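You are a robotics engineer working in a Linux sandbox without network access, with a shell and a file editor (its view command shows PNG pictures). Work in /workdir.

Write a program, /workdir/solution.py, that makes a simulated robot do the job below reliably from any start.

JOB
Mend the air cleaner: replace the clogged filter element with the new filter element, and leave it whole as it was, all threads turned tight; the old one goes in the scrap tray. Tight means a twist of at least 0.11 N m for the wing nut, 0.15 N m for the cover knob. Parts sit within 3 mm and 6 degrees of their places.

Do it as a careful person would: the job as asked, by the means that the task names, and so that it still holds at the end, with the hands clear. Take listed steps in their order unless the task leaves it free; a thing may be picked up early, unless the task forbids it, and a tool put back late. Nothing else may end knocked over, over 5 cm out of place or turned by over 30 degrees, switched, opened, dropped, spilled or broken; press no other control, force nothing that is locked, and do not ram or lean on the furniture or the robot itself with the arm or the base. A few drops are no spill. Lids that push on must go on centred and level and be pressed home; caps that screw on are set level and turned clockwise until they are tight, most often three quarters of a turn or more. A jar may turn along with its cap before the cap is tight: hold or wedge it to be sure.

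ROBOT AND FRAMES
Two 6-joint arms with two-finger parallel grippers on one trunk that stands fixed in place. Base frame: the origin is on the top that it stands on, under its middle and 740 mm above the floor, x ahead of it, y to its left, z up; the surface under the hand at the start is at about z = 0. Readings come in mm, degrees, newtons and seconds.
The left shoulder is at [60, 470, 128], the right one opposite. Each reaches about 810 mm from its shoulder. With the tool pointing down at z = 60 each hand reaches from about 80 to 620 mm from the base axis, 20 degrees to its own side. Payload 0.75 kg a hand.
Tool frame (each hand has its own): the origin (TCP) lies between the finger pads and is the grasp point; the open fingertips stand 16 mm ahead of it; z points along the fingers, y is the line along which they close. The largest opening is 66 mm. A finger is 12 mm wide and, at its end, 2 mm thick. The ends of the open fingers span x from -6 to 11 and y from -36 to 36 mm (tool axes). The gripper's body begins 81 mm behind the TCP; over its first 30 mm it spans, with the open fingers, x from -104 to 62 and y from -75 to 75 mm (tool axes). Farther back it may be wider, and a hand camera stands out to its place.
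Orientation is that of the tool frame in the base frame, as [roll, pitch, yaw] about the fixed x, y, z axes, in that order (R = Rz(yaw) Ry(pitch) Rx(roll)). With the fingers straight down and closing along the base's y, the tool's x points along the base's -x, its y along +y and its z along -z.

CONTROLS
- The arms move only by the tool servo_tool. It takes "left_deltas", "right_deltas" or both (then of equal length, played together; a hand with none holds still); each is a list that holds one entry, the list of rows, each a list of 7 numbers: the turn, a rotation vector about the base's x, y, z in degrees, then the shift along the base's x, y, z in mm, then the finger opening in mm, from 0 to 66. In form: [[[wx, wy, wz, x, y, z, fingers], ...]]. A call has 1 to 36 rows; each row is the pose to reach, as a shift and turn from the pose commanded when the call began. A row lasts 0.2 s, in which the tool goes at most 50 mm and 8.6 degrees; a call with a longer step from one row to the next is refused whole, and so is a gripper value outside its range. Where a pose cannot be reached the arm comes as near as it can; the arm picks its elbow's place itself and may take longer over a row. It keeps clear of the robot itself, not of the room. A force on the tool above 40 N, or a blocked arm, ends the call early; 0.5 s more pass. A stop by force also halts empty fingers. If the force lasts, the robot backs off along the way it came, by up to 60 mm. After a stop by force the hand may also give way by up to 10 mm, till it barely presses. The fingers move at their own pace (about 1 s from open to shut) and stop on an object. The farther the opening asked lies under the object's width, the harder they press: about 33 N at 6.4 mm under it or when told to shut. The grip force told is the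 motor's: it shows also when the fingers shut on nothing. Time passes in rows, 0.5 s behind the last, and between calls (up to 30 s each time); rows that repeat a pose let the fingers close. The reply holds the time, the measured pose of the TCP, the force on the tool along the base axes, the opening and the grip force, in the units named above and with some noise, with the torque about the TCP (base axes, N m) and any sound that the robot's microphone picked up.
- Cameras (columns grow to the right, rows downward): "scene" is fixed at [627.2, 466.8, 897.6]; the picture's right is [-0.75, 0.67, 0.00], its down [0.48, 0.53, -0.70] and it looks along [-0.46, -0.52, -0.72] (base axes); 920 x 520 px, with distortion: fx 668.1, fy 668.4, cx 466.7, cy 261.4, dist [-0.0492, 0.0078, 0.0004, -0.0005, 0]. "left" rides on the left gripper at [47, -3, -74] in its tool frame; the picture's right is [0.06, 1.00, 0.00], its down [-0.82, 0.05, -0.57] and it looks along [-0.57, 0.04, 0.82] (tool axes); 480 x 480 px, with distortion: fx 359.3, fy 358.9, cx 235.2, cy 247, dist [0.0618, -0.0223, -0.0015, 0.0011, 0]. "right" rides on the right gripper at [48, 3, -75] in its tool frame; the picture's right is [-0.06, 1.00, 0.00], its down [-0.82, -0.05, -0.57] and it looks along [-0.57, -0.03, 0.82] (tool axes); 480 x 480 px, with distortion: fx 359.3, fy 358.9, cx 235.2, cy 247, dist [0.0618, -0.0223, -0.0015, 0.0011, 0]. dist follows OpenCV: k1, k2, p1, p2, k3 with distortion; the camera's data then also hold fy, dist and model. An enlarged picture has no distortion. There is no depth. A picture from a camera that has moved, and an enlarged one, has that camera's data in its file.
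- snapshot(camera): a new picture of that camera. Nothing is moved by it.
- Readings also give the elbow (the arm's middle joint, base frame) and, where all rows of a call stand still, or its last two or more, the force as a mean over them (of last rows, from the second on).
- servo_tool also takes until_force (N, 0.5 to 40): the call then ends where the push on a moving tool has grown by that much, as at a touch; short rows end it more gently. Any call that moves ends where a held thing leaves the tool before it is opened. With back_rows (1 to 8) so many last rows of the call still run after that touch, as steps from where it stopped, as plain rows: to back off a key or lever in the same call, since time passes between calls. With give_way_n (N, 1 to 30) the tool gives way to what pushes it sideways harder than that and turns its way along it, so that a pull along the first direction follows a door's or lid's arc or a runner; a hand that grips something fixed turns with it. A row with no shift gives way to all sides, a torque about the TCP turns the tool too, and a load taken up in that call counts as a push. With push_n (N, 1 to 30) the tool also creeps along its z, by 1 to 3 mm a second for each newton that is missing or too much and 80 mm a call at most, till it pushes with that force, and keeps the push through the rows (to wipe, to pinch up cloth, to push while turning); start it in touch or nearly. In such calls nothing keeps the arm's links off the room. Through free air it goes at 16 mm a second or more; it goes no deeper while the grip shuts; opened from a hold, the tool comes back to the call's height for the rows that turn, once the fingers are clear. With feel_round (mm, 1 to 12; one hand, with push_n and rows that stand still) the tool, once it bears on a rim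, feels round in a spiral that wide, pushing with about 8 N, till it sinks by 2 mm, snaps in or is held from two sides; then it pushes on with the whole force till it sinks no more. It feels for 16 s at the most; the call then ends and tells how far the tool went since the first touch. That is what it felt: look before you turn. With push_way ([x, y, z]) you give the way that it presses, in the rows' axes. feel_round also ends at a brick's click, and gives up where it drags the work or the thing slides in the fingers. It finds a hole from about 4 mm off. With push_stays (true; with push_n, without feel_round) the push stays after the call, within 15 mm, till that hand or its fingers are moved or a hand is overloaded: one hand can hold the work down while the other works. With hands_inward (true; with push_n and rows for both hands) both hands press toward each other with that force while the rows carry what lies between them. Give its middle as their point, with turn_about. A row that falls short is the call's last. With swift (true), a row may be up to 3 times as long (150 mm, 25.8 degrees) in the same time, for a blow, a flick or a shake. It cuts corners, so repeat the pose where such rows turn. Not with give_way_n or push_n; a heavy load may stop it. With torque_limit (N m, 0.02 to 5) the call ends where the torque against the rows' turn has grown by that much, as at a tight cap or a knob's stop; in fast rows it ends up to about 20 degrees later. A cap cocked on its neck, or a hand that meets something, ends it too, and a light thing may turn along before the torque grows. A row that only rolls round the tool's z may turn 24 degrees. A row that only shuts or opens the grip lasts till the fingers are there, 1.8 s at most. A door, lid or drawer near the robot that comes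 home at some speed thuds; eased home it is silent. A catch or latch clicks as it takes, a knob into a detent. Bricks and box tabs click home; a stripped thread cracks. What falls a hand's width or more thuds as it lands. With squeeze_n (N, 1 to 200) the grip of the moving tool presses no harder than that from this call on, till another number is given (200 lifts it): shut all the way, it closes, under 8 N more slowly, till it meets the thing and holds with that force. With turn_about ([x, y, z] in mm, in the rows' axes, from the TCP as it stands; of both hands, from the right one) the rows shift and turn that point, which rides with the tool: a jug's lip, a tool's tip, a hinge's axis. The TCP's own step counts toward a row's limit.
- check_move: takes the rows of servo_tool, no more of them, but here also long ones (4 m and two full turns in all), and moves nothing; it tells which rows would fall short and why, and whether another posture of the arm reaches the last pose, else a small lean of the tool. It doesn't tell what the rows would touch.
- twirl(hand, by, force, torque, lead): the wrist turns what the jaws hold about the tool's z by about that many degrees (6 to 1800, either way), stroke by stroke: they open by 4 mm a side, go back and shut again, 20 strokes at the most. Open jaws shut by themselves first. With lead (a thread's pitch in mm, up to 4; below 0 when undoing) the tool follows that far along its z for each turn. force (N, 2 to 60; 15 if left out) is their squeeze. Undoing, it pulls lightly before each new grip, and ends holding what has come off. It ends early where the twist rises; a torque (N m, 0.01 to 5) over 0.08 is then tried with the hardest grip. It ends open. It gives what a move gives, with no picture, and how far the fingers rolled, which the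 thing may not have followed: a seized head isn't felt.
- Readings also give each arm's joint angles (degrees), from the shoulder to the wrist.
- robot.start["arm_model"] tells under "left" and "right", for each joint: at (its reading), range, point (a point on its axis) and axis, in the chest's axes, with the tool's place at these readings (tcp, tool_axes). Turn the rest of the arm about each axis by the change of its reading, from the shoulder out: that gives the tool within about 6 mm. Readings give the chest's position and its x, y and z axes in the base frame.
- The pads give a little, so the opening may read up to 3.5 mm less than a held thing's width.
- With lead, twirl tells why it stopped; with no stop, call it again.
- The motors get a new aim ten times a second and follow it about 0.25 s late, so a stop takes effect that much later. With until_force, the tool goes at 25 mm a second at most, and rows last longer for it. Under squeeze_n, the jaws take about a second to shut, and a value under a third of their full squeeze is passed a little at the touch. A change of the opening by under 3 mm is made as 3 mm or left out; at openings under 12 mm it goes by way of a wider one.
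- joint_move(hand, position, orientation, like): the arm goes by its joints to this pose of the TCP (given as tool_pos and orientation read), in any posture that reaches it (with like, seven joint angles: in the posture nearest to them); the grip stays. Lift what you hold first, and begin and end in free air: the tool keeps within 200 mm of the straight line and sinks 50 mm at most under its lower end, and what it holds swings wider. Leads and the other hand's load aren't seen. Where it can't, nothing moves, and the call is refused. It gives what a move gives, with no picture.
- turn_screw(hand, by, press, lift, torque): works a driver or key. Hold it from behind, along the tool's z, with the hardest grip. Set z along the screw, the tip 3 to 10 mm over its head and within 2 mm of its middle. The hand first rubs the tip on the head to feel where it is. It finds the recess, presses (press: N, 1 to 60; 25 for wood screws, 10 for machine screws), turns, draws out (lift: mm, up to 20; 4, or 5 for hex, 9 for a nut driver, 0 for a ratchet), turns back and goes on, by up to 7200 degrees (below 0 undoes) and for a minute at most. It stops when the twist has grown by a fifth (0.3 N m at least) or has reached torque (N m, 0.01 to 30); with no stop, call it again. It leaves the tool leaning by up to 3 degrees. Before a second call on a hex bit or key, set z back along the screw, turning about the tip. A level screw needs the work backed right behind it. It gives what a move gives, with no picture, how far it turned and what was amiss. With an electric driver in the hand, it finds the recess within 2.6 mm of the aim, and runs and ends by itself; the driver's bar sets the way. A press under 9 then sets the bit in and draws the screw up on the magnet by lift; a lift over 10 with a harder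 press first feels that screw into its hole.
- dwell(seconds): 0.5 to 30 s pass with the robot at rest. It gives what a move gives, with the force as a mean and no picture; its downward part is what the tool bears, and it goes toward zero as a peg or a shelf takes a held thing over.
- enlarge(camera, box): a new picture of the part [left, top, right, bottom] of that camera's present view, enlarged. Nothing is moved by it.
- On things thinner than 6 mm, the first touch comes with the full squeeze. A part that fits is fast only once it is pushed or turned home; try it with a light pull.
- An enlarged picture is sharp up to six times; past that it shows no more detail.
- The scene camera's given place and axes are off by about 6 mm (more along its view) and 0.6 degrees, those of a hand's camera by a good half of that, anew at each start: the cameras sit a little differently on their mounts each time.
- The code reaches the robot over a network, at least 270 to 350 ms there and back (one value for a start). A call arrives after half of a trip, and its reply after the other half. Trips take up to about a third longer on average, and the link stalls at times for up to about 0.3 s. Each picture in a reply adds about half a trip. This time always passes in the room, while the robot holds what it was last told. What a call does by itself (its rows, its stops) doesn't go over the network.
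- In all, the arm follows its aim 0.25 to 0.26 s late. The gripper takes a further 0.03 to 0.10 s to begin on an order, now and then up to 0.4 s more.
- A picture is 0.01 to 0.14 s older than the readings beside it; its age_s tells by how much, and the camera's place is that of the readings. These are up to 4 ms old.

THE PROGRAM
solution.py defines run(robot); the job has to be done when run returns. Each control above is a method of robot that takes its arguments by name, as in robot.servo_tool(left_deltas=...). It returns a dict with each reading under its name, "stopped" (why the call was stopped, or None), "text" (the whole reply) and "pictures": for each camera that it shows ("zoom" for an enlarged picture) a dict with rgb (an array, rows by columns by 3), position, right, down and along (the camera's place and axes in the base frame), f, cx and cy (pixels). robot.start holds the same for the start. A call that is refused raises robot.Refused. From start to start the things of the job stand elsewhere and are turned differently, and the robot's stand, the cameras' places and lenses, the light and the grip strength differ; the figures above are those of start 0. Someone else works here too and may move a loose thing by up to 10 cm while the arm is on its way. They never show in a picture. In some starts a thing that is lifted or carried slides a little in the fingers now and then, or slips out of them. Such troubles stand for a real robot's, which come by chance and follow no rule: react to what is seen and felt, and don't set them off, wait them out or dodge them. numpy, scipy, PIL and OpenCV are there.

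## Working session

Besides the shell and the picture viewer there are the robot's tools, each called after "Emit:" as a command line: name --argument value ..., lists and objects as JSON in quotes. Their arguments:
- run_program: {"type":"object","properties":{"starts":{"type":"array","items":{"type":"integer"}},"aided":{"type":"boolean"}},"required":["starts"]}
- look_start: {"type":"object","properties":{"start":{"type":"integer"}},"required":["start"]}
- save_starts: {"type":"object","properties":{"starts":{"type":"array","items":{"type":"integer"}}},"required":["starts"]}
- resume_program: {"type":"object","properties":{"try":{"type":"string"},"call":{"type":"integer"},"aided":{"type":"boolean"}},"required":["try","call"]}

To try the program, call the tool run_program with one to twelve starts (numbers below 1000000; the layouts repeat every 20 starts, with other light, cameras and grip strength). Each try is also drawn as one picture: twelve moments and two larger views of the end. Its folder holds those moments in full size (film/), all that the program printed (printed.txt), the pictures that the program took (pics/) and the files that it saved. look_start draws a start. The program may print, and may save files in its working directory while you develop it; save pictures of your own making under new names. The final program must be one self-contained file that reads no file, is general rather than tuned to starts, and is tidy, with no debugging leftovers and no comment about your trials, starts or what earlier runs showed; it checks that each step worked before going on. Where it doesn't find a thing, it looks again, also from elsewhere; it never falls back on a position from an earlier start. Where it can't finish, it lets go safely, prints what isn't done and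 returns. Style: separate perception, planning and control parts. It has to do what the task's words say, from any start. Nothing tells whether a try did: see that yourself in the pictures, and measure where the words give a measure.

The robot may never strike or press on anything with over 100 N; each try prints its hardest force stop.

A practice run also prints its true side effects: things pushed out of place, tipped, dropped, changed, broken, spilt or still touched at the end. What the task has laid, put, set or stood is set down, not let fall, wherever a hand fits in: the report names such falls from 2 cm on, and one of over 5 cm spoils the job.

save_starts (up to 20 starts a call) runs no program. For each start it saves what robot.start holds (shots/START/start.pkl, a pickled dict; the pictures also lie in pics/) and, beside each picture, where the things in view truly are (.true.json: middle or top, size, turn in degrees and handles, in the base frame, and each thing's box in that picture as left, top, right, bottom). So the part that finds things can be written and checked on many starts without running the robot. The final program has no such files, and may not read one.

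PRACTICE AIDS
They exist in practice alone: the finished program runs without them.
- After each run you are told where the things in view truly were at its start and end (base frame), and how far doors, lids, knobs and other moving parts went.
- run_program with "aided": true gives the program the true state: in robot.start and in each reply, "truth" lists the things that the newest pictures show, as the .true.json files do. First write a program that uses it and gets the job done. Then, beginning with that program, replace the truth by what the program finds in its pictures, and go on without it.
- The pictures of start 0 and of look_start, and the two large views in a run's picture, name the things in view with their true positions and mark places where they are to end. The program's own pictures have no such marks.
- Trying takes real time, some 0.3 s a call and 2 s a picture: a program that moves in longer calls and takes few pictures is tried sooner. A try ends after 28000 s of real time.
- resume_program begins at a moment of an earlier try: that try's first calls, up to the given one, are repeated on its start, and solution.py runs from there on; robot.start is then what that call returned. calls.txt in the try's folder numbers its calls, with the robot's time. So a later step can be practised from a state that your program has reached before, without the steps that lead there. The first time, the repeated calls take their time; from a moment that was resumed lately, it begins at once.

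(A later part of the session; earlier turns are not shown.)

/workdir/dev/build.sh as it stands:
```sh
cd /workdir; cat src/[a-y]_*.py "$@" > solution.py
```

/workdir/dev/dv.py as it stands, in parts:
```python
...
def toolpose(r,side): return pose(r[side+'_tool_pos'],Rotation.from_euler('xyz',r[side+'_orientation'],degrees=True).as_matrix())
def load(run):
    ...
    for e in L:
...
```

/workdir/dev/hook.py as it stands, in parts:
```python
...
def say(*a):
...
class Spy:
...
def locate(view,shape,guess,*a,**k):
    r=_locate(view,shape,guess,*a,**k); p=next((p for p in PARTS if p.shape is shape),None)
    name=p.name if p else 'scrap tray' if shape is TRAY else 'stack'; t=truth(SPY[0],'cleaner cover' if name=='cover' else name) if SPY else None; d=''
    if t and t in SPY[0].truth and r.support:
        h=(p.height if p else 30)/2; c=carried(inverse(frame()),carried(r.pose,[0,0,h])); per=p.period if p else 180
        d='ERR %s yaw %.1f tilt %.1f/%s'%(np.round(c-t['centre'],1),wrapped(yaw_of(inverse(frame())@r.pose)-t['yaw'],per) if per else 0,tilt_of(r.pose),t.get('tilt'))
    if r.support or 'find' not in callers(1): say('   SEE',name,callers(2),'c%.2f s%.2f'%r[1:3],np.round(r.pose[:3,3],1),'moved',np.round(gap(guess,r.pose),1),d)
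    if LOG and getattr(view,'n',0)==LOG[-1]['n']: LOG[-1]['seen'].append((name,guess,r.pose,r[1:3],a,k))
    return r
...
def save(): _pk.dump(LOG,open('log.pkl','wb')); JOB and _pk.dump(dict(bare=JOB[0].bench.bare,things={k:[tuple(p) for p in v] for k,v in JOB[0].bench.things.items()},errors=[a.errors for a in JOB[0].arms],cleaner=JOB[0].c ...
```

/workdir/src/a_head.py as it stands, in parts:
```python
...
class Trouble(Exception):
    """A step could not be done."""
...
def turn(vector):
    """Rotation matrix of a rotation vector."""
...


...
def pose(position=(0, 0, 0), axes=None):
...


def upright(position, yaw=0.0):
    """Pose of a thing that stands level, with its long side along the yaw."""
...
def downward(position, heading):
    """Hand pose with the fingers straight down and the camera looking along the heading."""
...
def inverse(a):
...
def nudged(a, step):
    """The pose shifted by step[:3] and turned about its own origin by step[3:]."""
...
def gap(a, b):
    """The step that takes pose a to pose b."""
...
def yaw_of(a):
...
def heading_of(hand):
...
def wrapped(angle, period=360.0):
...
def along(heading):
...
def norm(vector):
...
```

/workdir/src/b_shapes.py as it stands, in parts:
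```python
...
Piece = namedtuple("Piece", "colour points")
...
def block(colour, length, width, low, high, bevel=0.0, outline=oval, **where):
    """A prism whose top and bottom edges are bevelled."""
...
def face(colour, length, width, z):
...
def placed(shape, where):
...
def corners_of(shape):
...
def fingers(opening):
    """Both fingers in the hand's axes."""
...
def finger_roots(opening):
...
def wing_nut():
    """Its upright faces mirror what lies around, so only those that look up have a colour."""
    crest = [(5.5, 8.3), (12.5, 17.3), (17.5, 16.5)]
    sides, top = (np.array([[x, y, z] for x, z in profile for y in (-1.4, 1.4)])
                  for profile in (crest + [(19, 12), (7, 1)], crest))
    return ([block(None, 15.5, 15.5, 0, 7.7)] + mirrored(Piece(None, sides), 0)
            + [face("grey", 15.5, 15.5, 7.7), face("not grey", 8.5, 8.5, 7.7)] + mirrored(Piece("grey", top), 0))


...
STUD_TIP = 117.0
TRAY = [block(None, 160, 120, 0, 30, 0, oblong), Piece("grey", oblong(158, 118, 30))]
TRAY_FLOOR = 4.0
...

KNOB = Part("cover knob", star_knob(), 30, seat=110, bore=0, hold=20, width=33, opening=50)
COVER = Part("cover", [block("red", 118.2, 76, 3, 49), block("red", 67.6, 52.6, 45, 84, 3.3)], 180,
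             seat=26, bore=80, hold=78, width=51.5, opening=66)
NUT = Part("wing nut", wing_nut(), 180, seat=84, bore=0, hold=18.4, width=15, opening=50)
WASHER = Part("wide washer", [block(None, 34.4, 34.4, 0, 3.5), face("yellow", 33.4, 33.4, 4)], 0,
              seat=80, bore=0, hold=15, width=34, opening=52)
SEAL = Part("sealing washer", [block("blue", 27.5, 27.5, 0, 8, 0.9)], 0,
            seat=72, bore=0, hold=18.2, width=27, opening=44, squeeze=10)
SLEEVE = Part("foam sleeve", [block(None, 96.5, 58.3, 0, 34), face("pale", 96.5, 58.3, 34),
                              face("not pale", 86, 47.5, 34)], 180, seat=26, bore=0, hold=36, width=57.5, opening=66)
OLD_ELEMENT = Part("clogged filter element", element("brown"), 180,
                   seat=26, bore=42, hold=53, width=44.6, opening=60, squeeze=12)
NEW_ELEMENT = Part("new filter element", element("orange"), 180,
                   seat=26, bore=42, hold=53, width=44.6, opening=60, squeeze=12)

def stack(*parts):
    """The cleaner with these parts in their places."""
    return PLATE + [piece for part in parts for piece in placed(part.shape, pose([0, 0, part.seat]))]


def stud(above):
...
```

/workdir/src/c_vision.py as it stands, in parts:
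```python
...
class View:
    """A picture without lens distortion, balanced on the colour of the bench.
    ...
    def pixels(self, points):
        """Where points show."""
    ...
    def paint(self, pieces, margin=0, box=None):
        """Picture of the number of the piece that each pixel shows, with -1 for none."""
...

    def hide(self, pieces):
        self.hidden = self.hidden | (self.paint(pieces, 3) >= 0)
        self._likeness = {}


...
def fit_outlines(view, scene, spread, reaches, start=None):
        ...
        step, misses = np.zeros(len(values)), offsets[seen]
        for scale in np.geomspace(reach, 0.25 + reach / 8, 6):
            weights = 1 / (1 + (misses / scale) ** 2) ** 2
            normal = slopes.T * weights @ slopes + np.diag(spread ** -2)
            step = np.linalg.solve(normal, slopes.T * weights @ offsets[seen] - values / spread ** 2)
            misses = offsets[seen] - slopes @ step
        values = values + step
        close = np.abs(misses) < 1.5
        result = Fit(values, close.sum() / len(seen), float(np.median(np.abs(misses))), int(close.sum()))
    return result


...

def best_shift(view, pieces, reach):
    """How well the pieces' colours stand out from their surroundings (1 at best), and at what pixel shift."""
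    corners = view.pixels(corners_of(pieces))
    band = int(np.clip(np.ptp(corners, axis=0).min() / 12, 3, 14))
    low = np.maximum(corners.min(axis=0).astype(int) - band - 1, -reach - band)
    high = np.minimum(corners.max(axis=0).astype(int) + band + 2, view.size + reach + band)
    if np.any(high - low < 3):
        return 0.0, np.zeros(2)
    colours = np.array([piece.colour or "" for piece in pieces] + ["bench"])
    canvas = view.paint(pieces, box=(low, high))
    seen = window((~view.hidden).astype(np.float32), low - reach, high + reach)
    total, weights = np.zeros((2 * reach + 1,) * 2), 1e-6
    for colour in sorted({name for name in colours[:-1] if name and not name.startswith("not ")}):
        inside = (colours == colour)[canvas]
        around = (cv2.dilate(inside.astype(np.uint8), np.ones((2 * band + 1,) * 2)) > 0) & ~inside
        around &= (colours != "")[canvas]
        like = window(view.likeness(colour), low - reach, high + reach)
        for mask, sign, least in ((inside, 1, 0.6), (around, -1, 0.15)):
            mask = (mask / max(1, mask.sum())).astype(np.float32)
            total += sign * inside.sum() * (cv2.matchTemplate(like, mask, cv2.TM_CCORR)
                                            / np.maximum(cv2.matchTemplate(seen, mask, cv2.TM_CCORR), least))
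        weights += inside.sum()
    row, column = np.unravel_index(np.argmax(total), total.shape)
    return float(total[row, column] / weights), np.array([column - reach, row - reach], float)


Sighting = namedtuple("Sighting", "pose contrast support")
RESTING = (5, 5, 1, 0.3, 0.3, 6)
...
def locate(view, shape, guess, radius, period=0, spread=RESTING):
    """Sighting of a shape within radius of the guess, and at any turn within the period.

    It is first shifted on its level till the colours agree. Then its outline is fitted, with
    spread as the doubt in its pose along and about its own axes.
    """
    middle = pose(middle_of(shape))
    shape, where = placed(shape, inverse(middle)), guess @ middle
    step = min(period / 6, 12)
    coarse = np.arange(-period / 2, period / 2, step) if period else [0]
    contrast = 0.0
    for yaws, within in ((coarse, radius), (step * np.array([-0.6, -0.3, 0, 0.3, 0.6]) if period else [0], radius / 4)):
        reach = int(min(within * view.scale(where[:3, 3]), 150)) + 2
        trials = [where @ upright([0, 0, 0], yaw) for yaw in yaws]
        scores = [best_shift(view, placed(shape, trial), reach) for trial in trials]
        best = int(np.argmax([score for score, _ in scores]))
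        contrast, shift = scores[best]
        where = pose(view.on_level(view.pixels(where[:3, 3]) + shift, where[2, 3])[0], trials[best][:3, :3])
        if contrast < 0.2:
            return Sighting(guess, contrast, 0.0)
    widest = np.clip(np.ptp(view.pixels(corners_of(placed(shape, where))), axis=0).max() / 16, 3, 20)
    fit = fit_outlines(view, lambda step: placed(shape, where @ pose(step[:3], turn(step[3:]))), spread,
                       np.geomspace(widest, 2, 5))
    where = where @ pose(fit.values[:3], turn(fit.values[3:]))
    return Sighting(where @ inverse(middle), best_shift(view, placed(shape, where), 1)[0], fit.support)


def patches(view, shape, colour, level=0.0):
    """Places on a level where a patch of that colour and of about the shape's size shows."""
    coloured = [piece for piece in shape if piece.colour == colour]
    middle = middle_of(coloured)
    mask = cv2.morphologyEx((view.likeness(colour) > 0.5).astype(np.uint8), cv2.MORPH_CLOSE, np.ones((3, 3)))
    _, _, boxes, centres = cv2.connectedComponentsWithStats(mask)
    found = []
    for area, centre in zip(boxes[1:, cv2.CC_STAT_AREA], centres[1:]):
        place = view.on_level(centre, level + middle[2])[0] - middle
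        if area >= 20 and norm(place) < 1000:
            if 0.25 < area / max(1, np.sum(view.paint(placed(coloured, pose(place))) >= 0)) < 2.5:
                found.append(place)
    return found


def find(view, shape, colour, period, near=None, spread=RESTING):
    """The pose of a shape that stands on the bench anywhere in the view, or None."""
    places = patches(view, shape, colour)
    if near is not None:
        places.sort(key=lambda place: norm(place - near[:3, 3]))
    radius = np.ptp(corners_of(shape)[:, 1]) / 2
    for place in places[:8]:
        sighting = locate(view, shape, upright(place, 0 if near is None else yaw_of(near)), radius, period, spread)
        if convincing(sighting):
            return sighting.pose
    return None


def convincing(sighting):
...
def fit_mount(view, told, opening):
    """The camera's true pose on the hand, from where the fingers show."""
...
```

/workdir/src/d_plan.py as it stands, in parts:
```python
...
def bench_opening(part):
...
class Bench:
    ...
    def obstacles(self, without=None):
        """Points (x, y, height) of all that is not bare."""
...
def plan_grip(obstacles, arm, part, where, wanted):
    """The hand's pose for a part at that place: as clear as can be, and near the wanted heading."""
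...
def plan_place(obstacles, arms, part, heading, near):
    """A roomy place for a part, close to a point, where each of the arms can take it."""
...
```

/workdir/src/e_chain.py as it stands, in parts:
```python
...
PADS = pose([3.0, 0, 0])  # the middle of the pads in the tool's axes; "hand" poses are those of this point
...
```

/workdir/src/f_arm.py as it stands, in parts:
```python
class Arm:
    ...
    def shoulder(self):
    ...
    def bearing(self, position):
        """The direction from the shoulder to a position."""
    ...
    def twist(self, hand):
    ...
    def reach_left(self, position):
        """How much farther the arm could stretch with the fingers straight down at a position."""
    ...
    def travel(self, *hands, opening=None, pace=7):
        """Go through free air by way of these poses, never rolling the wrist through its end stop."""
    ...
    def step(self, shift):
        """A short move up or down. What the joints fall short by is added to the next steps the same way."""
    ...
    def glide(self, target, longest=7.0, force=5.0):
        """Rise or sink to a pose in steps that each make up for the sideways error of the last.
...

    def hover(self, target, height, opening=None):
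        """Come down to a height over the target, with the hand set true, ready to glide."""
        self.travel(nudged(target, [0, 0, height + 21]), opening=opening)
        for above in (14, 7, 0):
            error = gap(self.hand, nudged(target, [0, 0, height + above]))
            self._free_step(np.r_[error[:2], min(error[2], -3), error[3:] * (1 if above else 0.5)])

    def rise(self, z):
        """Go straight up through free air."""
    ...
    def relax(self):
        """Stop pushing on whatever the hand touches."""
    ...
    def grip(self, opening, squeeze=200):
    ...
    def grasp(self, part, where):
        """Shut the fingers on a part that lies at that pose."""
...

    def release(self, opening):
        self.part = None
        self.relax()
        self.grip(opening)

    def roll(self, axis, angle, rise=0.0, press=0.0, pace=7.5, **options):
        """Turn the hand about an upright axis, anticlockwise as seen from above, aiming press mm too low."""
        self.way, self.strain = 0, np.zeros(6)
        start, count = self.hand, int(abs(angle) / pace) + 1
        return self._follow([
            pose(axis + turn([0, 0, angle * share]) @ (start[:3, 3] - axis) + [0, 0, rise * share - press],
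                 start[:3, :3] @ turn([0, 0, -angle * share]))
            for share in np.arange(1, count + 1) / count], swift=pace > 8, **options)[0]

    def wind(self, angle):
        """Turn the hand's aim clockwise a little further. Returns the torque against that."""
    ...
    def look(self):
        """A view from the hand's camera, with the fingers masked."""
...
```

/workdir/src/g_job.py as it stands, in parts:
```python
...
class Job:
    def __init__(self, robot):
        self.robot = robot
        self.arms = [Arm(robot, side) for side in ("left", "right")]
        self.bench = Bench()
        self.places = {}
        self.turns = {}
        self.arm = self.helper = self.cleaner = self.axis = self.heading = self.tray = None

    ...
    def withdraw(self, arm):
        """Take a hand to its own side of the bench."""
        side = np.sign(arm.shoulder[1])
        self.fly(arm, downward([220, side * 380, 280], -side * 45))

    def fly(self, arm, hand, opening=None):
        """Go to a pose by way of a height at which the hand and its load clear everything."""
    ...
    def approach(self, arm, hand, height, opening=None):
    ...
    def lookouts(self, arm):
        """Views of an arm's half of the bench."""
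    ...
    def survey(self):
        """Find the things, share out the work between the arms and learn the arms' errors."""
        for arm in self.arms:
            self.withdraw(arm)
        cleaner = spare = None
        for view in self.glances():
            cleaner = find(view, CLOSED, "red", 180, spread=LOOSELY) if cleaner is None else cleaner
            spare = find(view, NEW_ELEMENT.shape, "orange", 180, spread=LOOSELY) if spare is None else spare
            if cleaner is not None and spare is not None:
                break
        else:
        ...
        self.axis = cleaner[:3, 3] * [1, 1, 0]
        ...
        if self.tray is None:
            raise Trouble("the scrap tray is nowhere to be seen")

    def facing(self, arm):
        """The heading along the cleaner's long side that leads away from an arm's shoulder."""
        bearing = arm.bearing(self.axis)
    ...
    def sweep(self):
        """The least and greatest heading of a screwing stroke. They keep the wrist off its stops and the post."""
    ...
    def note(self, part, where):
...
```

View /tmp/a.png

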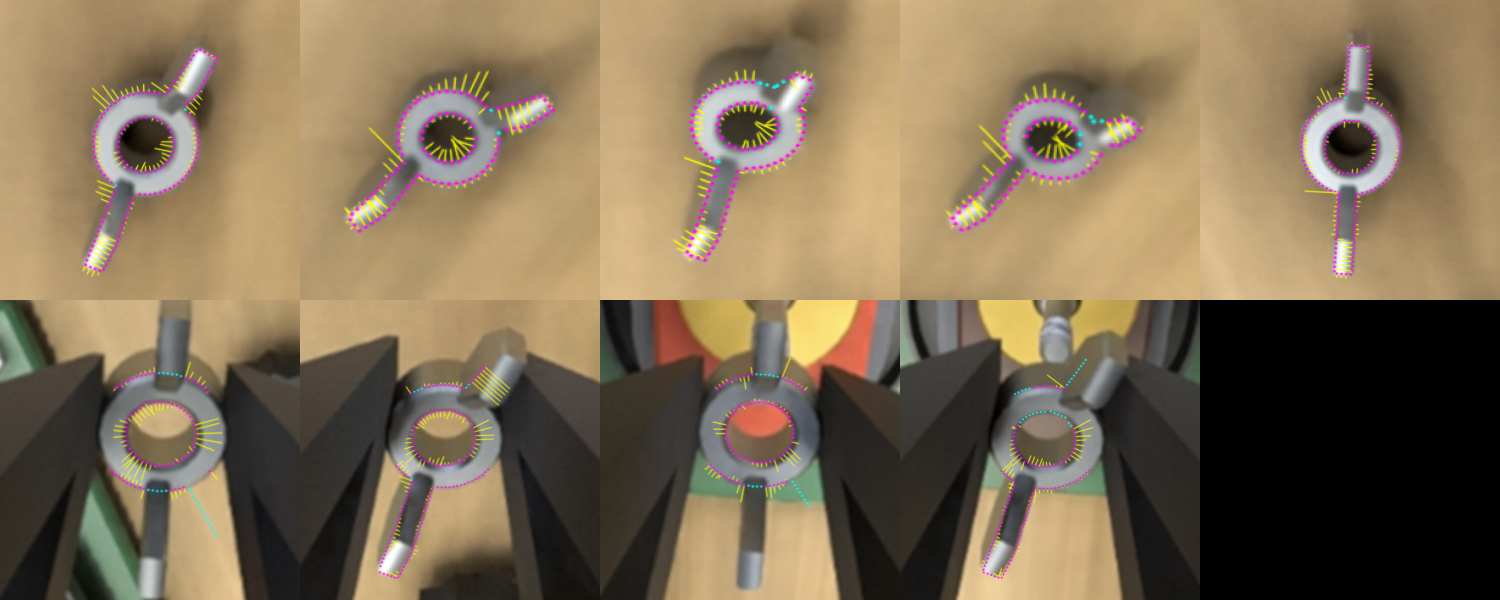

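```bash
cd /workdir; python3 - <<'E'
p='/workdir/src/c_vision.py'; s=open(p).read()
s=s.replace('''def best_shift(view, pieces, reach):
    """How well the pieces' colours stand out from their surroundings (1 at best), and at what pixel shift."""''','''def best_shift(view, pieces, reach, needed=1.0):
    """How well the pieces' colours stand out from their surroundings (1 at best), and at what pixel shift.

    needed is the share of the pieces that has to be in view for the full score.
    """''')
s=s.replace("((inside, 1, 0.6), (around, -1, 0.15))","((inside, 1, needed), (around, -1, 0.15))")
s=s.replace("best_shift(view, placed(shape, where), 1)[0]","best_shift(view, placed(shape, where), 1, 0.6)[0]").replace("if contrast < 0.2:","if contrast < 0.15:")
s=s.replace("close.sum() / len(seen)","float(close.sum() / len(seen))")
open(p,'w').write(s)
p='/workdir/src/b_shapes.py'; s=open(p).read()
s=s.replace("crest = [(5.5, 8.3), (12.5, 17.3), (17.5, 16.5)]","crest = [(4.5, 7.8), (13, 17.3), (17.7, 17.3)]").replace('block(None, 15.5, 15.5, 0, 7.7)','block(None, 15.8, 15.8, 0, 7.8)').replace('face("grey", 15.5, 15.5, 7.7), face("not grey", 8.5, 8.5, 7.7)','face("grey", 15.8, 15.8, 7.8), face("not grey", 8.8, 8.8, 7.8)')
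open(p,'w').write(s)
E
cat > dev/t_find.py <<'E'
from dv import *
import time
_l=locate; last=[]
def loc(*a,**k):
    r=_l(*a,**k); last.append(r); return r
import dv; dv.locate=loc
for s in range(20):
    st=pickle.load(open(f'/workdir/shots/{s}/start.pkl','rb')); T={}
    for f in glob.glob(f'/workdir/shots/{s}/pics/*.true.json'):
        for t in json.load(open(f))['things']: T[t['name']]=t
    if 'scrap tray' not in T: T['scrap tray']=dict(centre=[*T['air cleaner cover']['centre'][:2],0]+np.array([-120,270,0]),yaw=90)
    out=[]; t0=time.time()
    for cam in ('scene','left','right'):
        v=View(st['pictures'][cam])
        if cam!='scene':
            H=toolpose(st,cam)@PADS; told=inverse(H)@v.camera; m=fit_mount(v,told,66); v.camera=H@m; v.hide(placed(fingers(66)+finger_roots(66),H))
        for name,shape,col in (('air cleaner cover',CLOSED,'red'),('new filter element',NEW_ELEMENT.shape,'orange'),('scrap tray',TRAY,'grey')):
            last.clear(); P=find(v,shape,col,180,spread=LOOSELY); t=T[name]
            if P is not None: out.append('%s:%s %d/%.0f° c%.2f s%.2f'%(cam[0],name[:3],norm(P[:2,3]-t['centre'][:2]),wrapped(yaw_of(P)-t['yaw'],180),*last[-1][1:]))
            elif cam=='scene': out.append('%s:%s NO %s'%(cam[0],name[:3],[(round(r[1],2),round(r[2],2)) for r in last if norm(r.pose[:2,3]-t['centre'][:2])<60]))
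    print(s,'%.1fs'%(time.time()-t0),' | '.join(out))
E
cd dev; python3 t_find.py
```

```text
0 0.8s s:air 5/0° c0.92 s0.97 | s:new 16/-0° c0.94 s1.00 | s:scr 9/0° c0.99 s0.92
1 1.7s s:air 11/-1° c0.86 s0.93 | s:new 21/0° c0.91 s1.00 | s:scr NO [] | r:air 34/-3° c0.90 s0.86
2 0.7s s:air 12/0° c0.90 s0.97 | s:new 22/-0° c0.93 s1.00 | s:scr NO []
3 1.4s s:air 5/1° c0.91 s0.94 | s:new 6/-0° c0.96 s1.00 | s:scr 8/-0° c0.98 s0.81 | r:scr 22/-0° c1.00 s0.90
4 1.1s s:air 0/0° c0.90 s0.98 | s:new 3/-0° c0.95 s1.00 | s:scr 6/-1° c0.97 s0.94 | r:scr 18/2° c1.00 s0.91
5 1.9s s:air 11/-1° c0.63 s0.64 | s:new 12/-1° c0.93 s0.99 | s:scr NO [] | r:new 8/-2° c0.96 s0.97
6 3.2s s:air 1/1° c0.91 s0.92 | s:new 24/-1° c0.84 s0.77 | s:scr NO [] | l:air 34/2° c0.92 s0.95 | l:new 31/2° c0.95 s0.97 | r:scr 15/-1° c0.99 s0.92
7 1.9s s:air 20/-0° c0.88 s0.97 | s:new 36/-1° c0.91 s1.00 | s:scr NO [] | l:new 21/3° c0.93 s1.00 | r:scr 16/-0° c0.99 s0.92
8 2.3s s:air 6/0° c0.92 s0.92 | s:new 11/-0° c0.95 s0.98 | s:scr 4/-0° c0.92 s0.82 | l:new 19/5° c0.92 s0.95 | r:scr 20/0° c0.99 s0.94
9 1.8s s:air 45/1° c0.83 s0.92 | s:new 51/2° c0.87 s1.00 | s:scr 565/90° c0.71 s0.66 | l:new 16/-1° c0.95 s1.00 | r:scr 18/2° c0.99 s0.92
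10 3.0s s:air 7/1° c0.73 s0.75 | s:new 7/2° c0.91 s1.00 | s:scr 4/1° c0.93 s0.97 | l:air 17/2° c0.93 s0.98 | l:new 22/1° c0.95 s1.00 | r:scr 15/-2° c0.99 s0.94
11 3.2s s:air 11/0° c0.92 s0.87 | s:new 12/1° c0.95 s1.00 | s:scr NO [] | r:air 24/-1° c0.93 s0.96
12 2.8s s:air 5/-1° c0.93 s0.92 | s:new 9/1° c0.96 s1.00 | s:scr 23/-3° c0.97 s0.70 | l:new 810/-36° c0.63 s0.74 | r:scr 10/-2° c0.99 s0.93
13 1.3s s:air 17/-0° c0.92 s0.90 | s:new 14/1° c0.95 s1.00 | s:scr 23/-0° c0.97 s0.97 | r:scr 33/-88° c1.00 s0.94
14 1.1s s:air 6/0° c0.89 s0.98 | s:new 6/0° c0.94 s1.00 | s:scr NO []
15 4.6s s:air 8/-0° c0.91 s0.88 | s:new 14/-0° c0.94 s0.95 | s:scr NO [] | l:new 26/0° c0.92 s0.97 | r:scr 17/-1° c0.99 s0.92
16 2.7s s:air 13/1° c0.78 s0.83 | s:new NO [(0.26, 0.34)] | s:scr NO [] | r:new 20/-2° c0.96 s0.99
17 1.8s s:air 30/-0° c0.83 s0.89 | s:new 34/2° c0.90 s1.00 | s:scr 43/-2° c0.95 s0.97 | l:new 3/-0° c0.95 s1.00
18 1.9s s:air 12/0° c0.91 s0.95 | s:new 17/1° c0.93 s1.00 | s:scr 18/-4° c0.95 s0.73 | l:new 15/0° c0.94 s0.93 | r:scr 26/-0° c0.99 s0.95
19 2.0s s:air 12/-0° c0.87 s0.98 | s:new 12/2° c0.67 s0.62 | s:scr 14/-1° c0.96 s1.00 | l:new 9/4° c0.97 s0.97 | r:scr 22/2° c0.99 s0.94
```

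```bash
cd /workdir; python3 - <<'E'
p='/workdir/src/c_vision.py'; s=open(p).read()
s=s.replace('Sighting = namedtuple("Sighting", "pose contrast support")','Sighting = namedtuple("Sighting", "pose contrast support share")')
s=s.replace("return Sighting(guess, contrast, 0.0)","return Sighting(guess, contrast, 0.0, 0.0)")
s=s.replace('''    return Sighting(where @ inverse(middle), best_shift(view, placed(shape, where), 1, 0.6)[0], fit.support)
''','''    pieces = placed(shape, where)
    return Sighting(where @ inverse(middle), best_shift(view, pieces, 1, 0.5)[0], fit.support, view.share(pieces))
''')
s=s.replace('''    def hide(self, pieces):''','''    def share(self, pieces):
        """How much of the coloured pieces is in view."""
        points = corners_of([piece for piece in pieces if piece.colour])
        area = cv2.contourArea(cv2.convexHull(self.pixels(points).astype(np.float32)))
        return min(1.0, np.sum((self.paint([Piece(None, points)]) >= 0) & ~self.hidden) / max(area, 1.0))

    def hide(self, pieces):''')
s=s.replace('''        if convincing(sighting):
            return sighting.pose''','''        if sighting.contrast > 0.65 and sighting.support > 0.7 and sighting.share > 0.8:
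            return sighting.pose''').replace("norm(place) < 1000","norm(place) < 650")
open(p,'w').write(s)

p='/workdir/src/b_shapes.py'; s=open(p).read()
s=s.replace("seat=110, bore=0, hold=20","seat=110, bore=0, hold=21").replace("hold=53, width=44.6, opening=60","hold=53.5, width=44.6, opening=54")
s=s.replace('''

def stack(*parts):''','''TIGHT = {NUT: 0.11, KNOB: 0.15}  # N m
PITCH = 1.05


def stack(*parts):''')
open(p,'w').write(s)

p='/workdir/src/f_arm.py'; s=open(p).read()
s=s.replace('''                 start[:3, :3] @ turn([0, 0, -angle * share]))''','''                 turn([0, 0, angle * share]) @ start[:3, :3])''')
s=s.replace('''    def release(self''','''    def pose_for(self, where, heading):
        """The hand's pose, near that heading, that brings the held part to a place."""
        spin = heading - heading_of(where @ inverse(self.held))
        spin -= wrapped(spin, 180) if self.part.flat else 0
        return where @ upright([0, 0, 0], spin) @ inverse(self.held)

    @property
    def load(self):
        """The pose of the held part."""
        return self.hand @ self.held

    def release(self''')
s=s.replace('''    def hover(self, target, height, opening=None):
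        """Come down to a height over the target, with the hand set true, ready to glide."""
        self.travel(nudged(target, [0, 0, height + 21]), opening=opening)
''','''    def hover(self, target, height):
        """Come down the last 21 mm to a height over the target, with the hand set true, ready to glide."""
''')
open(p,'w').write(s)

p='/workdir/src/g_job.py'; s=open(p).read()
s=s.replace('''        self.turns = {}
''','''        self.loosened = {KNOB: 0.0, NUT: 0.0}
        self.handover = self.sleeve = None
''')
s=s.replace('''        side = np.sign(arm.shoulder[1])
        self.fly(arm, downward([220, side * 380, 280], -side * 45))
''','''        self.fly(arm, self.station(arm, 160, 90, 45))

    @staticmethod
    def station(arm, ahead, inward, swing):
        side = np.sign(arm.shoulder[1])
        return downward(arm.shoulder + [ahead, -side * inward, 170], -side * swing)
''')
s=s.replace('''        side = np.sign(arm.shoulder[1])
        for x, y in ((170, 390), (340, 380), (310, 170), (150, 200)):
            self.fly(arm, downward([x, side * y, 300], -side * 90), 66)
''','''        for ahead, inward in ((110, 80), (280, 90), (250, 300), (90, 270)):
            self.fly(arm, self.station(arm, ahead, inward, 90), 66)
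''')
s=s.replace('''            raise Trouble("the scrap tray is nowhere to be seen")
''','''            raise Trouble("the scrap tray is nowhere to be seen")
        self.handover = plan_place(self.bench.obstacles(), self.arms, OLD_ELEMENT, self.heading, self.axis * [1, 0, 0])
        self.bench.put(OLD_ELEMENT.name, placed(OLD_ELEMENT.shape, self.handover))
''')
s+='''
    # ---- Seeing where a part is ----

    def see_on_bench(self, arm, part):
        """Look for a part where it was last seen, or else anywhere in the view."""
        view, last = arm.look(), self.places[part]
        seen = locate(view, part.shape, last, 12, part.period)
        where = seen.pose if convincing(seen) else find(view, part.shape, part.colour, part.period, last)
        if where is None:
            raise Trouble(f"the {part.name} is not where it was")
        self.note(part, where)

    def see_on_stud(self, part, z):
        """The pose of a part that should sit on the stud at about that height."""
        view = self.arm.look()
        view.hide(placed(stud(z + (8 if part is NUT else part.height)), self.cleaner))
        seen = locate(view, part.shape, nudged(self.cleaner, [0, 0, z]), 4, 0 if part.flat else part.period,
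                      (1.5, 1.5, 1.5, 0.5, 0.5, 4))
        if not convincing(seen) or norm(seen.pose[:3, 3] - self.axis - [0, 0, z]) > 5:
            raise Trouble(f"the {part.name} is not in its place")
        return seen.pose

    def see_held(self, arm):
        """Measure how the held part lies in the fingers."""
        part = arm.part
        view = arm.look()
        seen = locate(view, part.shape, arm.load, 6, 0 if part.flat else min(part.period, 72),
                      (3, 1, 2, 0.5, 2, 1 if part.flat else 6))
        if not convincing(seen):
            raise Trouble(f"the {part.name} lies askew in the fingers")
        arm.held = inverse(arm.hand) @ seen.pose

    def search(self, part, near):
        """Find a part that has gone astray on the bench."""
        for arm in (self.arm, self.helper):
            for view in self.lookouts(arm):
                where = find(view, part.shape, part.colour, part.period, near)
                if where is not None:
                    self.withdraw(arm)
                    return self.note(part, where)
        raise Trouble(f"the {part.name} is nowhere to be seen")

    # ---- On the bench ----

    def pick(self, arm, part):
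        """Take a part from the bench."""
        def plan():
            return plan_grip(self.bench.obstacles(part.name), arm, part, self.places[part], self.facing(arm))

        for _ in range(4):
            aim = plan()
            self.approach(arm, aim, 40, bench_opening(part))
            self.see_on_bench(arm, part)
            hand = plan_grip(self.bench.obstacles(part.name), arm, part, self.places[part], heading_of(aim))
            if norm(gap(aim, hand)[:3]) < 8 and abs(gap(aim, hand)[5]) < 10:
                break
        if arm.glide(nudged(hand, [0, 0, 6]), longest=9) > 0:
            raise Trouble(f"the fingers ran into something at the {part.name}")
        if arm.glide(nudged(hand, [0, 0, -2 if part is WASHER else 0]), longest=3, force=3) > 0:
            arm.relax()
        self.see_on_bench(arm, part)
        if norm((self.places[part] - arm.hand)[:2, 3]) > 4:
            raise Trouble(f"the {part.name} has been moved")
        arm.grasp(part, self.places[part])
        self.bench.things.pop(part.name)
        del self.places[part]
        arm.rise(arm.hand[2, 3] + 40)

    def set_down(self, arm, where):
        """Stand the held part at a place and let go of it."""
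        part = arm.part
        heading = heading_of(plan_grip(self.bench.obstacles(part.name), arm, part, where, self.facing(arm)))
        self.approach(arm, arm.pose_for(where, heading), 20)
        self.see_held(arm)
        hand = arm.pose_for(where, heading)
        if arm.glide(nudged(hand, [0, 0, 7])) > 0:
            raise Trouble(f"something is in the way of the {part.name}")
        arm.glide(nudged(hand, [0, 0, -8]), longest=3, force=3.5)
        self.note(part, pose([*arm.load[:2, 3], where[2, 3]], turn([0, 0, yaw_of(arm.load)])))
        arm.release(bench_opening(part))
        arm.rise(arm.hand[2, 3] + 40)
        self.see_on_bench(arm, part)

    def park(self, arm):
        part = arm.part
        self.set_down(arm, self.handover if part is OLD_ELEMENT else plan_place(
            self.bench.obstacles(), [arm], part, self.heading, self.axis - 60 * along(self.heading)))

    # ---- On the stud ----

    def height_of(self, part):
        return part.seat + PITCH * np.clip(self.loosened.get(part, 0) / 360, 0, 6.5)

    def over_stud(self, part, heading):
        return downward(self.axis + [0, 0, self.height_of(part) + part.hold], heading)

    def grasp_on_stud(self, part):
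        hand = self.over_stud(part, self.heading)
        self.approach(self.arm, hand, 28, part.opening)
        where = self.see_on_stud(part, part.seat)
        hand[:2, 3] = (hand[:2, 3] + where[:2, 3]) / 2
        self.arm.glide(nudged(hand, [0, 0, 7]))
        if self.arm.glide(hand, longest=3.5) > 3:
            raise Trouble(f"the fingers ran into something at the {part.name}")
        self.arm.grasp(part, upright([*where[:2, 3], part.seat], yaw_of(where)))

    def grasp_to_turn(self, part, way):
        """Take a fresh hold of the knob or the nut, to turn it anticlockwise (way 1) or clockwise (-1)."""
        arm, start = self.arm, self.sweep()[way < 0]
        hand = self.over_stud(part, start)
        if norm((hand - arm.hand)[:3, 3]) > 15:
            self.approach(arm, hand, 14, part.opening)
        else:
            arm.travel(nudged(hand, [0, 0, 12]), pace=20)
        where = upright(self.axis + [0, 0, self.height_of(part)], start)
        if part is NUT:
            wings = yaw_of(self.see_on_stud(NUT, where[2, 3]))
            heading = start + way * max(-10, (way * (wings - start) + 20) % 180 - 20)
            hand, where = self.over_stud(part, heading), upright(where[:3, 3], wings)
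            if abs(heading - start) > 8:
                arm.travel(nudged(hand, [0, 0, 16]), pace=20)
            arm.grip(23)
        if arm.glide(hand, longest=4) > 3.5:
            raise Trouble(f"the fingers ran into something at the {part.name}")
        arm.grasp(part, where)

    def follows_pull(self):
        return self.arm.glide(nudged(self.arm.hand, [0, 0, 5]), longest=2, force=5) == 0

    def unscrew(self, part):
        """Turn a part until it comes free, and keep hold of it."""
        arm = self.arm
        for _ in range(30):
            self.grasp_to_turn(part, 1)
            angle = self.sweep()[1] - self.sweep_heading()
            if not arm.roll(self.axis, angle, PITCH * angle / 360, pace=15):
                raise Trouble(f"the hand was stopped while it turned the {part.name}")
            self.loosened[part] += angle
            if self.loosened[part] > 1500 and self.follows_pull():
                return
            arm.release(part.opening)
        raise Trouble(f"the {part.name} does not come off")

    def sweep_heading(self):
        return self.arm.bearing(self.axis) + self.arm.twist(self.arm.hand)

    def lift_off(self):
        arm = self.arm
        top = arm.pose_for(nudged(self.cleaner, [0, 0, STUD_TIP + 9]), heading_of(arm.hand))
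        if arm.glide(top, longest=8, force=10) > 3:
            raise Trouble(f"the {arm.part.name} sticks on the stud")

    def slide_on(self, part, heading, rest, place):
        """Lower the held part over the stud to its resting height, feeling round where it catches."""
        arm, gate = self.arm, STUD_TIP - part.bore

        def hand(z, offset=np.zeros(3)):
            return arm.pose_for(nudged(place, offset + [0, 0, z]), heading)

        for _ in range(3):
            aim = hand(gate)
            self.approach(arm, aim, 13)
            self.see_held(arm)
            if norm(gap(aim, hand(gate))) < 4:
                break
        for count in range(15):
            offset = 0.85 * np.sqrt(count) * along(137.5 * count)
            if count:
                arm.glide(hand(arm.load[2, 3] + 8, offset), longest=8)
            arm.glide(hand(rest - 5, offset), longest=3.5, force=4)
            if arm.load[2, 3] < rest + 3:
                return
        raise Trouble(f"the {part.name} does not go on")

    def screw_tight(self, part):
        arm, (end, _) = self.arm, self.sweep()
        for _ in range(30):
            fresh = arm.part is not None
            if not fresh:
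                self.grasp_to_turn(part, -1)
            start = self.sweep_heading()
            pace = 5 if self.loosened[part] < 560 else 7.5 if fresh else 15
            ran = arm.roll(self.axis, end - start, PITCH * (end - start) / 360, 3 if fresh else 0, pace, torque_limit=0.12)
            tight = not ran and self.wind_up(part, end - 10)
            if fresh and part is KNOB and self.follows_pull():
                raise Trouble("the cover knob has not caught its thread")
            self.loosened[part] -= start - self.sweep_heading()
            arm.release(part.opening)
            if tight:
                return
        raise Trouble(f"the {part.name} does not get tight")

    def wind_up(self, part, end):
        """Turn on in small steps. Tells whether the twist has come to well over what counts as tight."""
        peak = 0.0
        while self.sweep_heading() > end:
            torque = self.arm.wind(4)
            peak = max(peak, torque)
            if peak > TIGHT[part] + 0.19 or (peak > TIGHT[part] + 0.1 and torque < 0.6 * peak):
                return True
        return False

    # ---- The steps ----

    def remove(self, part):
        if part not in self.places:
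            if part in TIGHT:
                self.unscrew(part)
            else:
                self.grasp_on_stud(part)
            self.lift_off()
            self.park(self.arm)

    def see_sleeve(self):
        self.approach(self.arm, downward(self.axis - 15 * along(self.heading) + [0, 0, 125], self.heading), 0, 66)
        view = self.arm.look()
        view.hide(placed(stud(26), self.cleaner))
        seen = locate(view, SLEEVE.shape, nudged(self.cleaner, [0, 0, SLEEVE.seat]), 6, 0, (3, 3, 0.5, 0.3, 0.3, 3))
        self.sleeve = seen.pose if convincing(seen) else self.cleaner

    def install(self, part):
        arm = self.arm
        if part in self.places:
            place = self.cleaner
            if part is NEW_ELEMENT:
                self.see_sleeve()
                off = (self.sleeve - self.cleaner)[:3, 3] * [1, 1, 0]
                place = upright(self.axis + off * min(1, 1.2 / max(norm(off), 0.1)), yaw_of(self.sleeve))
            self.pick(arm, part)
            self.slide_on(part, self.sweep()[1] if part in TIGHT else self.heading, self.height_of(part), place)
        if part in TIGHT:
            self.screw_tight(part)
            self.loosened[part] = 0.0
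        elif arm.part:
            arm.release(part.opening)
        self.approach(arm, self.over_stud(part, self.heading), 28, 66) if arm.hand[2, 3] > 200 else arm.rise(arm.hand[2, 3] + 35)
        self.see_on_stud(part, part.seat)

    def scrap(self, part):
        arm = self.helper
        self.withdraw(self.arm)
        self.pick(arm, part)
        self.set_down(arm, upright([*self.tray[:2, 3], TRAY_FLOOR], yaw_of(self.tray)))

    def recover(self, part):
        """After a mishap: free the hand and find out where the part is."""
        raise Trouble("no recovery")

    def attempt(self, step, part):
        for tries_left in range(5, -1, -1):
            try:
                return step(part)
            except Trouble:
                if not tries_left:
                    raise
                self.recover(part)

    def mend(self):
        self.survey()
        for part in (KNOB, COVER, NUT, WASHER, SEAL, OLD_ELEMENT):
            self.attempt(self.remove, part)
        for part in (NEW_ELEMENT, SEAL, WASHER, NUT, COVER, KNOB):
            self.attempt(self.install, part)
        self.attempt(self.scrap, OLD_ELEMENT)
        for arm in self.arms:
            self.withdraw(arm)
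'''
open(p,'w').write(s)
p='/workdir/dev/hook.py'; s=open(p).read()
s=s.replace("'c%.2f s%.2f'%r[1:3]","'c%.2f s%.2f v%.2f'%r[1:4]")
open(p,'w').write(s)
E
cat > dev/m_survey.py <<'E'
def run(robot):
    robot=Spy(robot)
    try:
        j=Job(robot); j.survey(); say('HANDOVER',j.handover[:2,3],[round(a.reach_left(j.handover[:3,3]+[0,0,120])) for a in j.arms]); say('ERRORS',j.arm.side,j.arm.errors,j.helper.errors)
    except Trouble: pass
    finally: save()
E
sh dev/build.sh dev/hook.py dev/m_survey.py; python3 -c "import solution"; rm -f dev.txt
```

```text
(no output)
```

Emit:
run_program --starts '[2,9,13,14]' --aided true

```text
start 2: the program ran to its end; ended at 74 s after 45 calls; force stops 0; side effects: none; picture: runs/025_start2/film.png
truly, at the start (base frame, mm): new filter element middle [55.0, -270.0, 23.0], turned -132.0 degrees; air cleaner cover middle [120.0, -120.0, 68.0], turned 90.0 degrees; cover knob middle [120.0, -120.0, 121.0], turned 90.0 degrees; scrap top [0.0, 150.0, 4.0], turned 90.0 degrees
truly, at the end (base frame, mm): new filter element middle [55.0, -270.0, 23.0], turned -132.0 degrees; air cleaner cover middle [120.0, -120.0, 68.0], turned 90.0 degrees; cover knob middle [120.0, -120.0, 121.0], turned 90.0 degrees; scrap top [0.0, 150.0, 4.0], turned 90.0 degrees; scrap tray middle [0.0, 150.0, 15.0], turned 90.0 degrees

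start 9: the program ran to its end; ended at 81 s after 47 calls; force stops 0; side effects: none; picture: runs/025_start9/film.png
truly, at the start (base frame, mm): new filter element middle [299.0, 342.0, 23.0], turned -97.0 degrees; air cleaner cover middle [180.0, 20.0, 68.0], turned -90.0 degrees; cover knob middle [180.0, 20.0, 121.0], turned -90.0 degrees; scrap top [300.0, -250.0, 4.0], turned -90.0 degrees; scrap tray middle [300.0, -250.0, 15.0], turned -90.0 degrees; leaflet middle [544.0, -98.0, 133.0], turned -81.0 degrees
truly, at the end (base frame, mm): new filter element middle [299.0, 342.0, 23.0], turned -97.0 degrees; air cleaner cover middle [180.0, 20.0, 68.0], turned -90.0 degrees; cover knob middle [180.0, 20.0, 121.0], turned -90.0 degrees; scrap top [300.0, -250.0, 4.0], turned -90.0 degrees; scrap tray middle [300.0, -250.0, 15.0], turned -90.0 degrees

start 13: the program ran to its end; ended at 77 s after 45 calls; force stops 0; side effects: none; picture: runs/025_start13/film.png
truly, at the start (base frame, mm): new filter element middle [251.0, 271.0, 23.0], turned -35.0 degrees; air cleaner cover middle [130.0, -30.0, 68.0], turned -90.0 degrees; cover knob middle [130.0, -30.0, 121.0], turned -90.0 degrees; scrap top [250.0, -300.0, 4.0], turned -90.0 degrees; leaflet middle [461.0, -89.0, 133.0], turned -79.0 degrees; scrap tray middle [250.0, -300.0, 15.0], turned -90.0 degrees
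truly, at the end (base frame, mm): new filter element middle [251.0, 271.0, 23.0], turned -35.0 degrees; air cleaner cover middle [130.0, -30.0, 68.0], turned -90.0 degrees; cover knob middle [130.0, -30.0, 121.0], turned -90.0 degrees; scrap top [250.0, -300.0, 4.0], turned -90.0 degrees; scrap tray middle [250.0, -300.0, 15.0], turned -90.0 degrees; leaflet middle [461.0, -89.0, 133.0], turned -79.0 degrees

start 14: the program ran to its end; ended at 79 s after 45 calls; force stops 0; side effects: none; picture: runs/025_start14/film.png
truly, at the start (base frame, mm): new filter element middle [61.0, -198.0, 23.0], turned 92.0 degrees; air cleaner cover middle [170.0, -120.0, 68.0], turned 90.0 degrees; cover knob middle [170.0, -120.0, 121.0], turned 90.0 degrees; scrap top [50.0, 150.0, 4.0], turned 90.0 degrees
truly, at the end (base frame, mm): new filter element middle [61.0, -198.0, 23.0], turned 92.0 degrees; air cleaner cover middle [170.0, -120.0, 68.0], turned 90.0 degrees; cover knob middle [170.0, -120.0, 121.0], turned 90.0 degrees; scrap top [50.0, 150.0, 4.0], turned 90.0 degrees; scrap tray middle [50.0, 150.0, 15.0], turned 90.0 degrees
```

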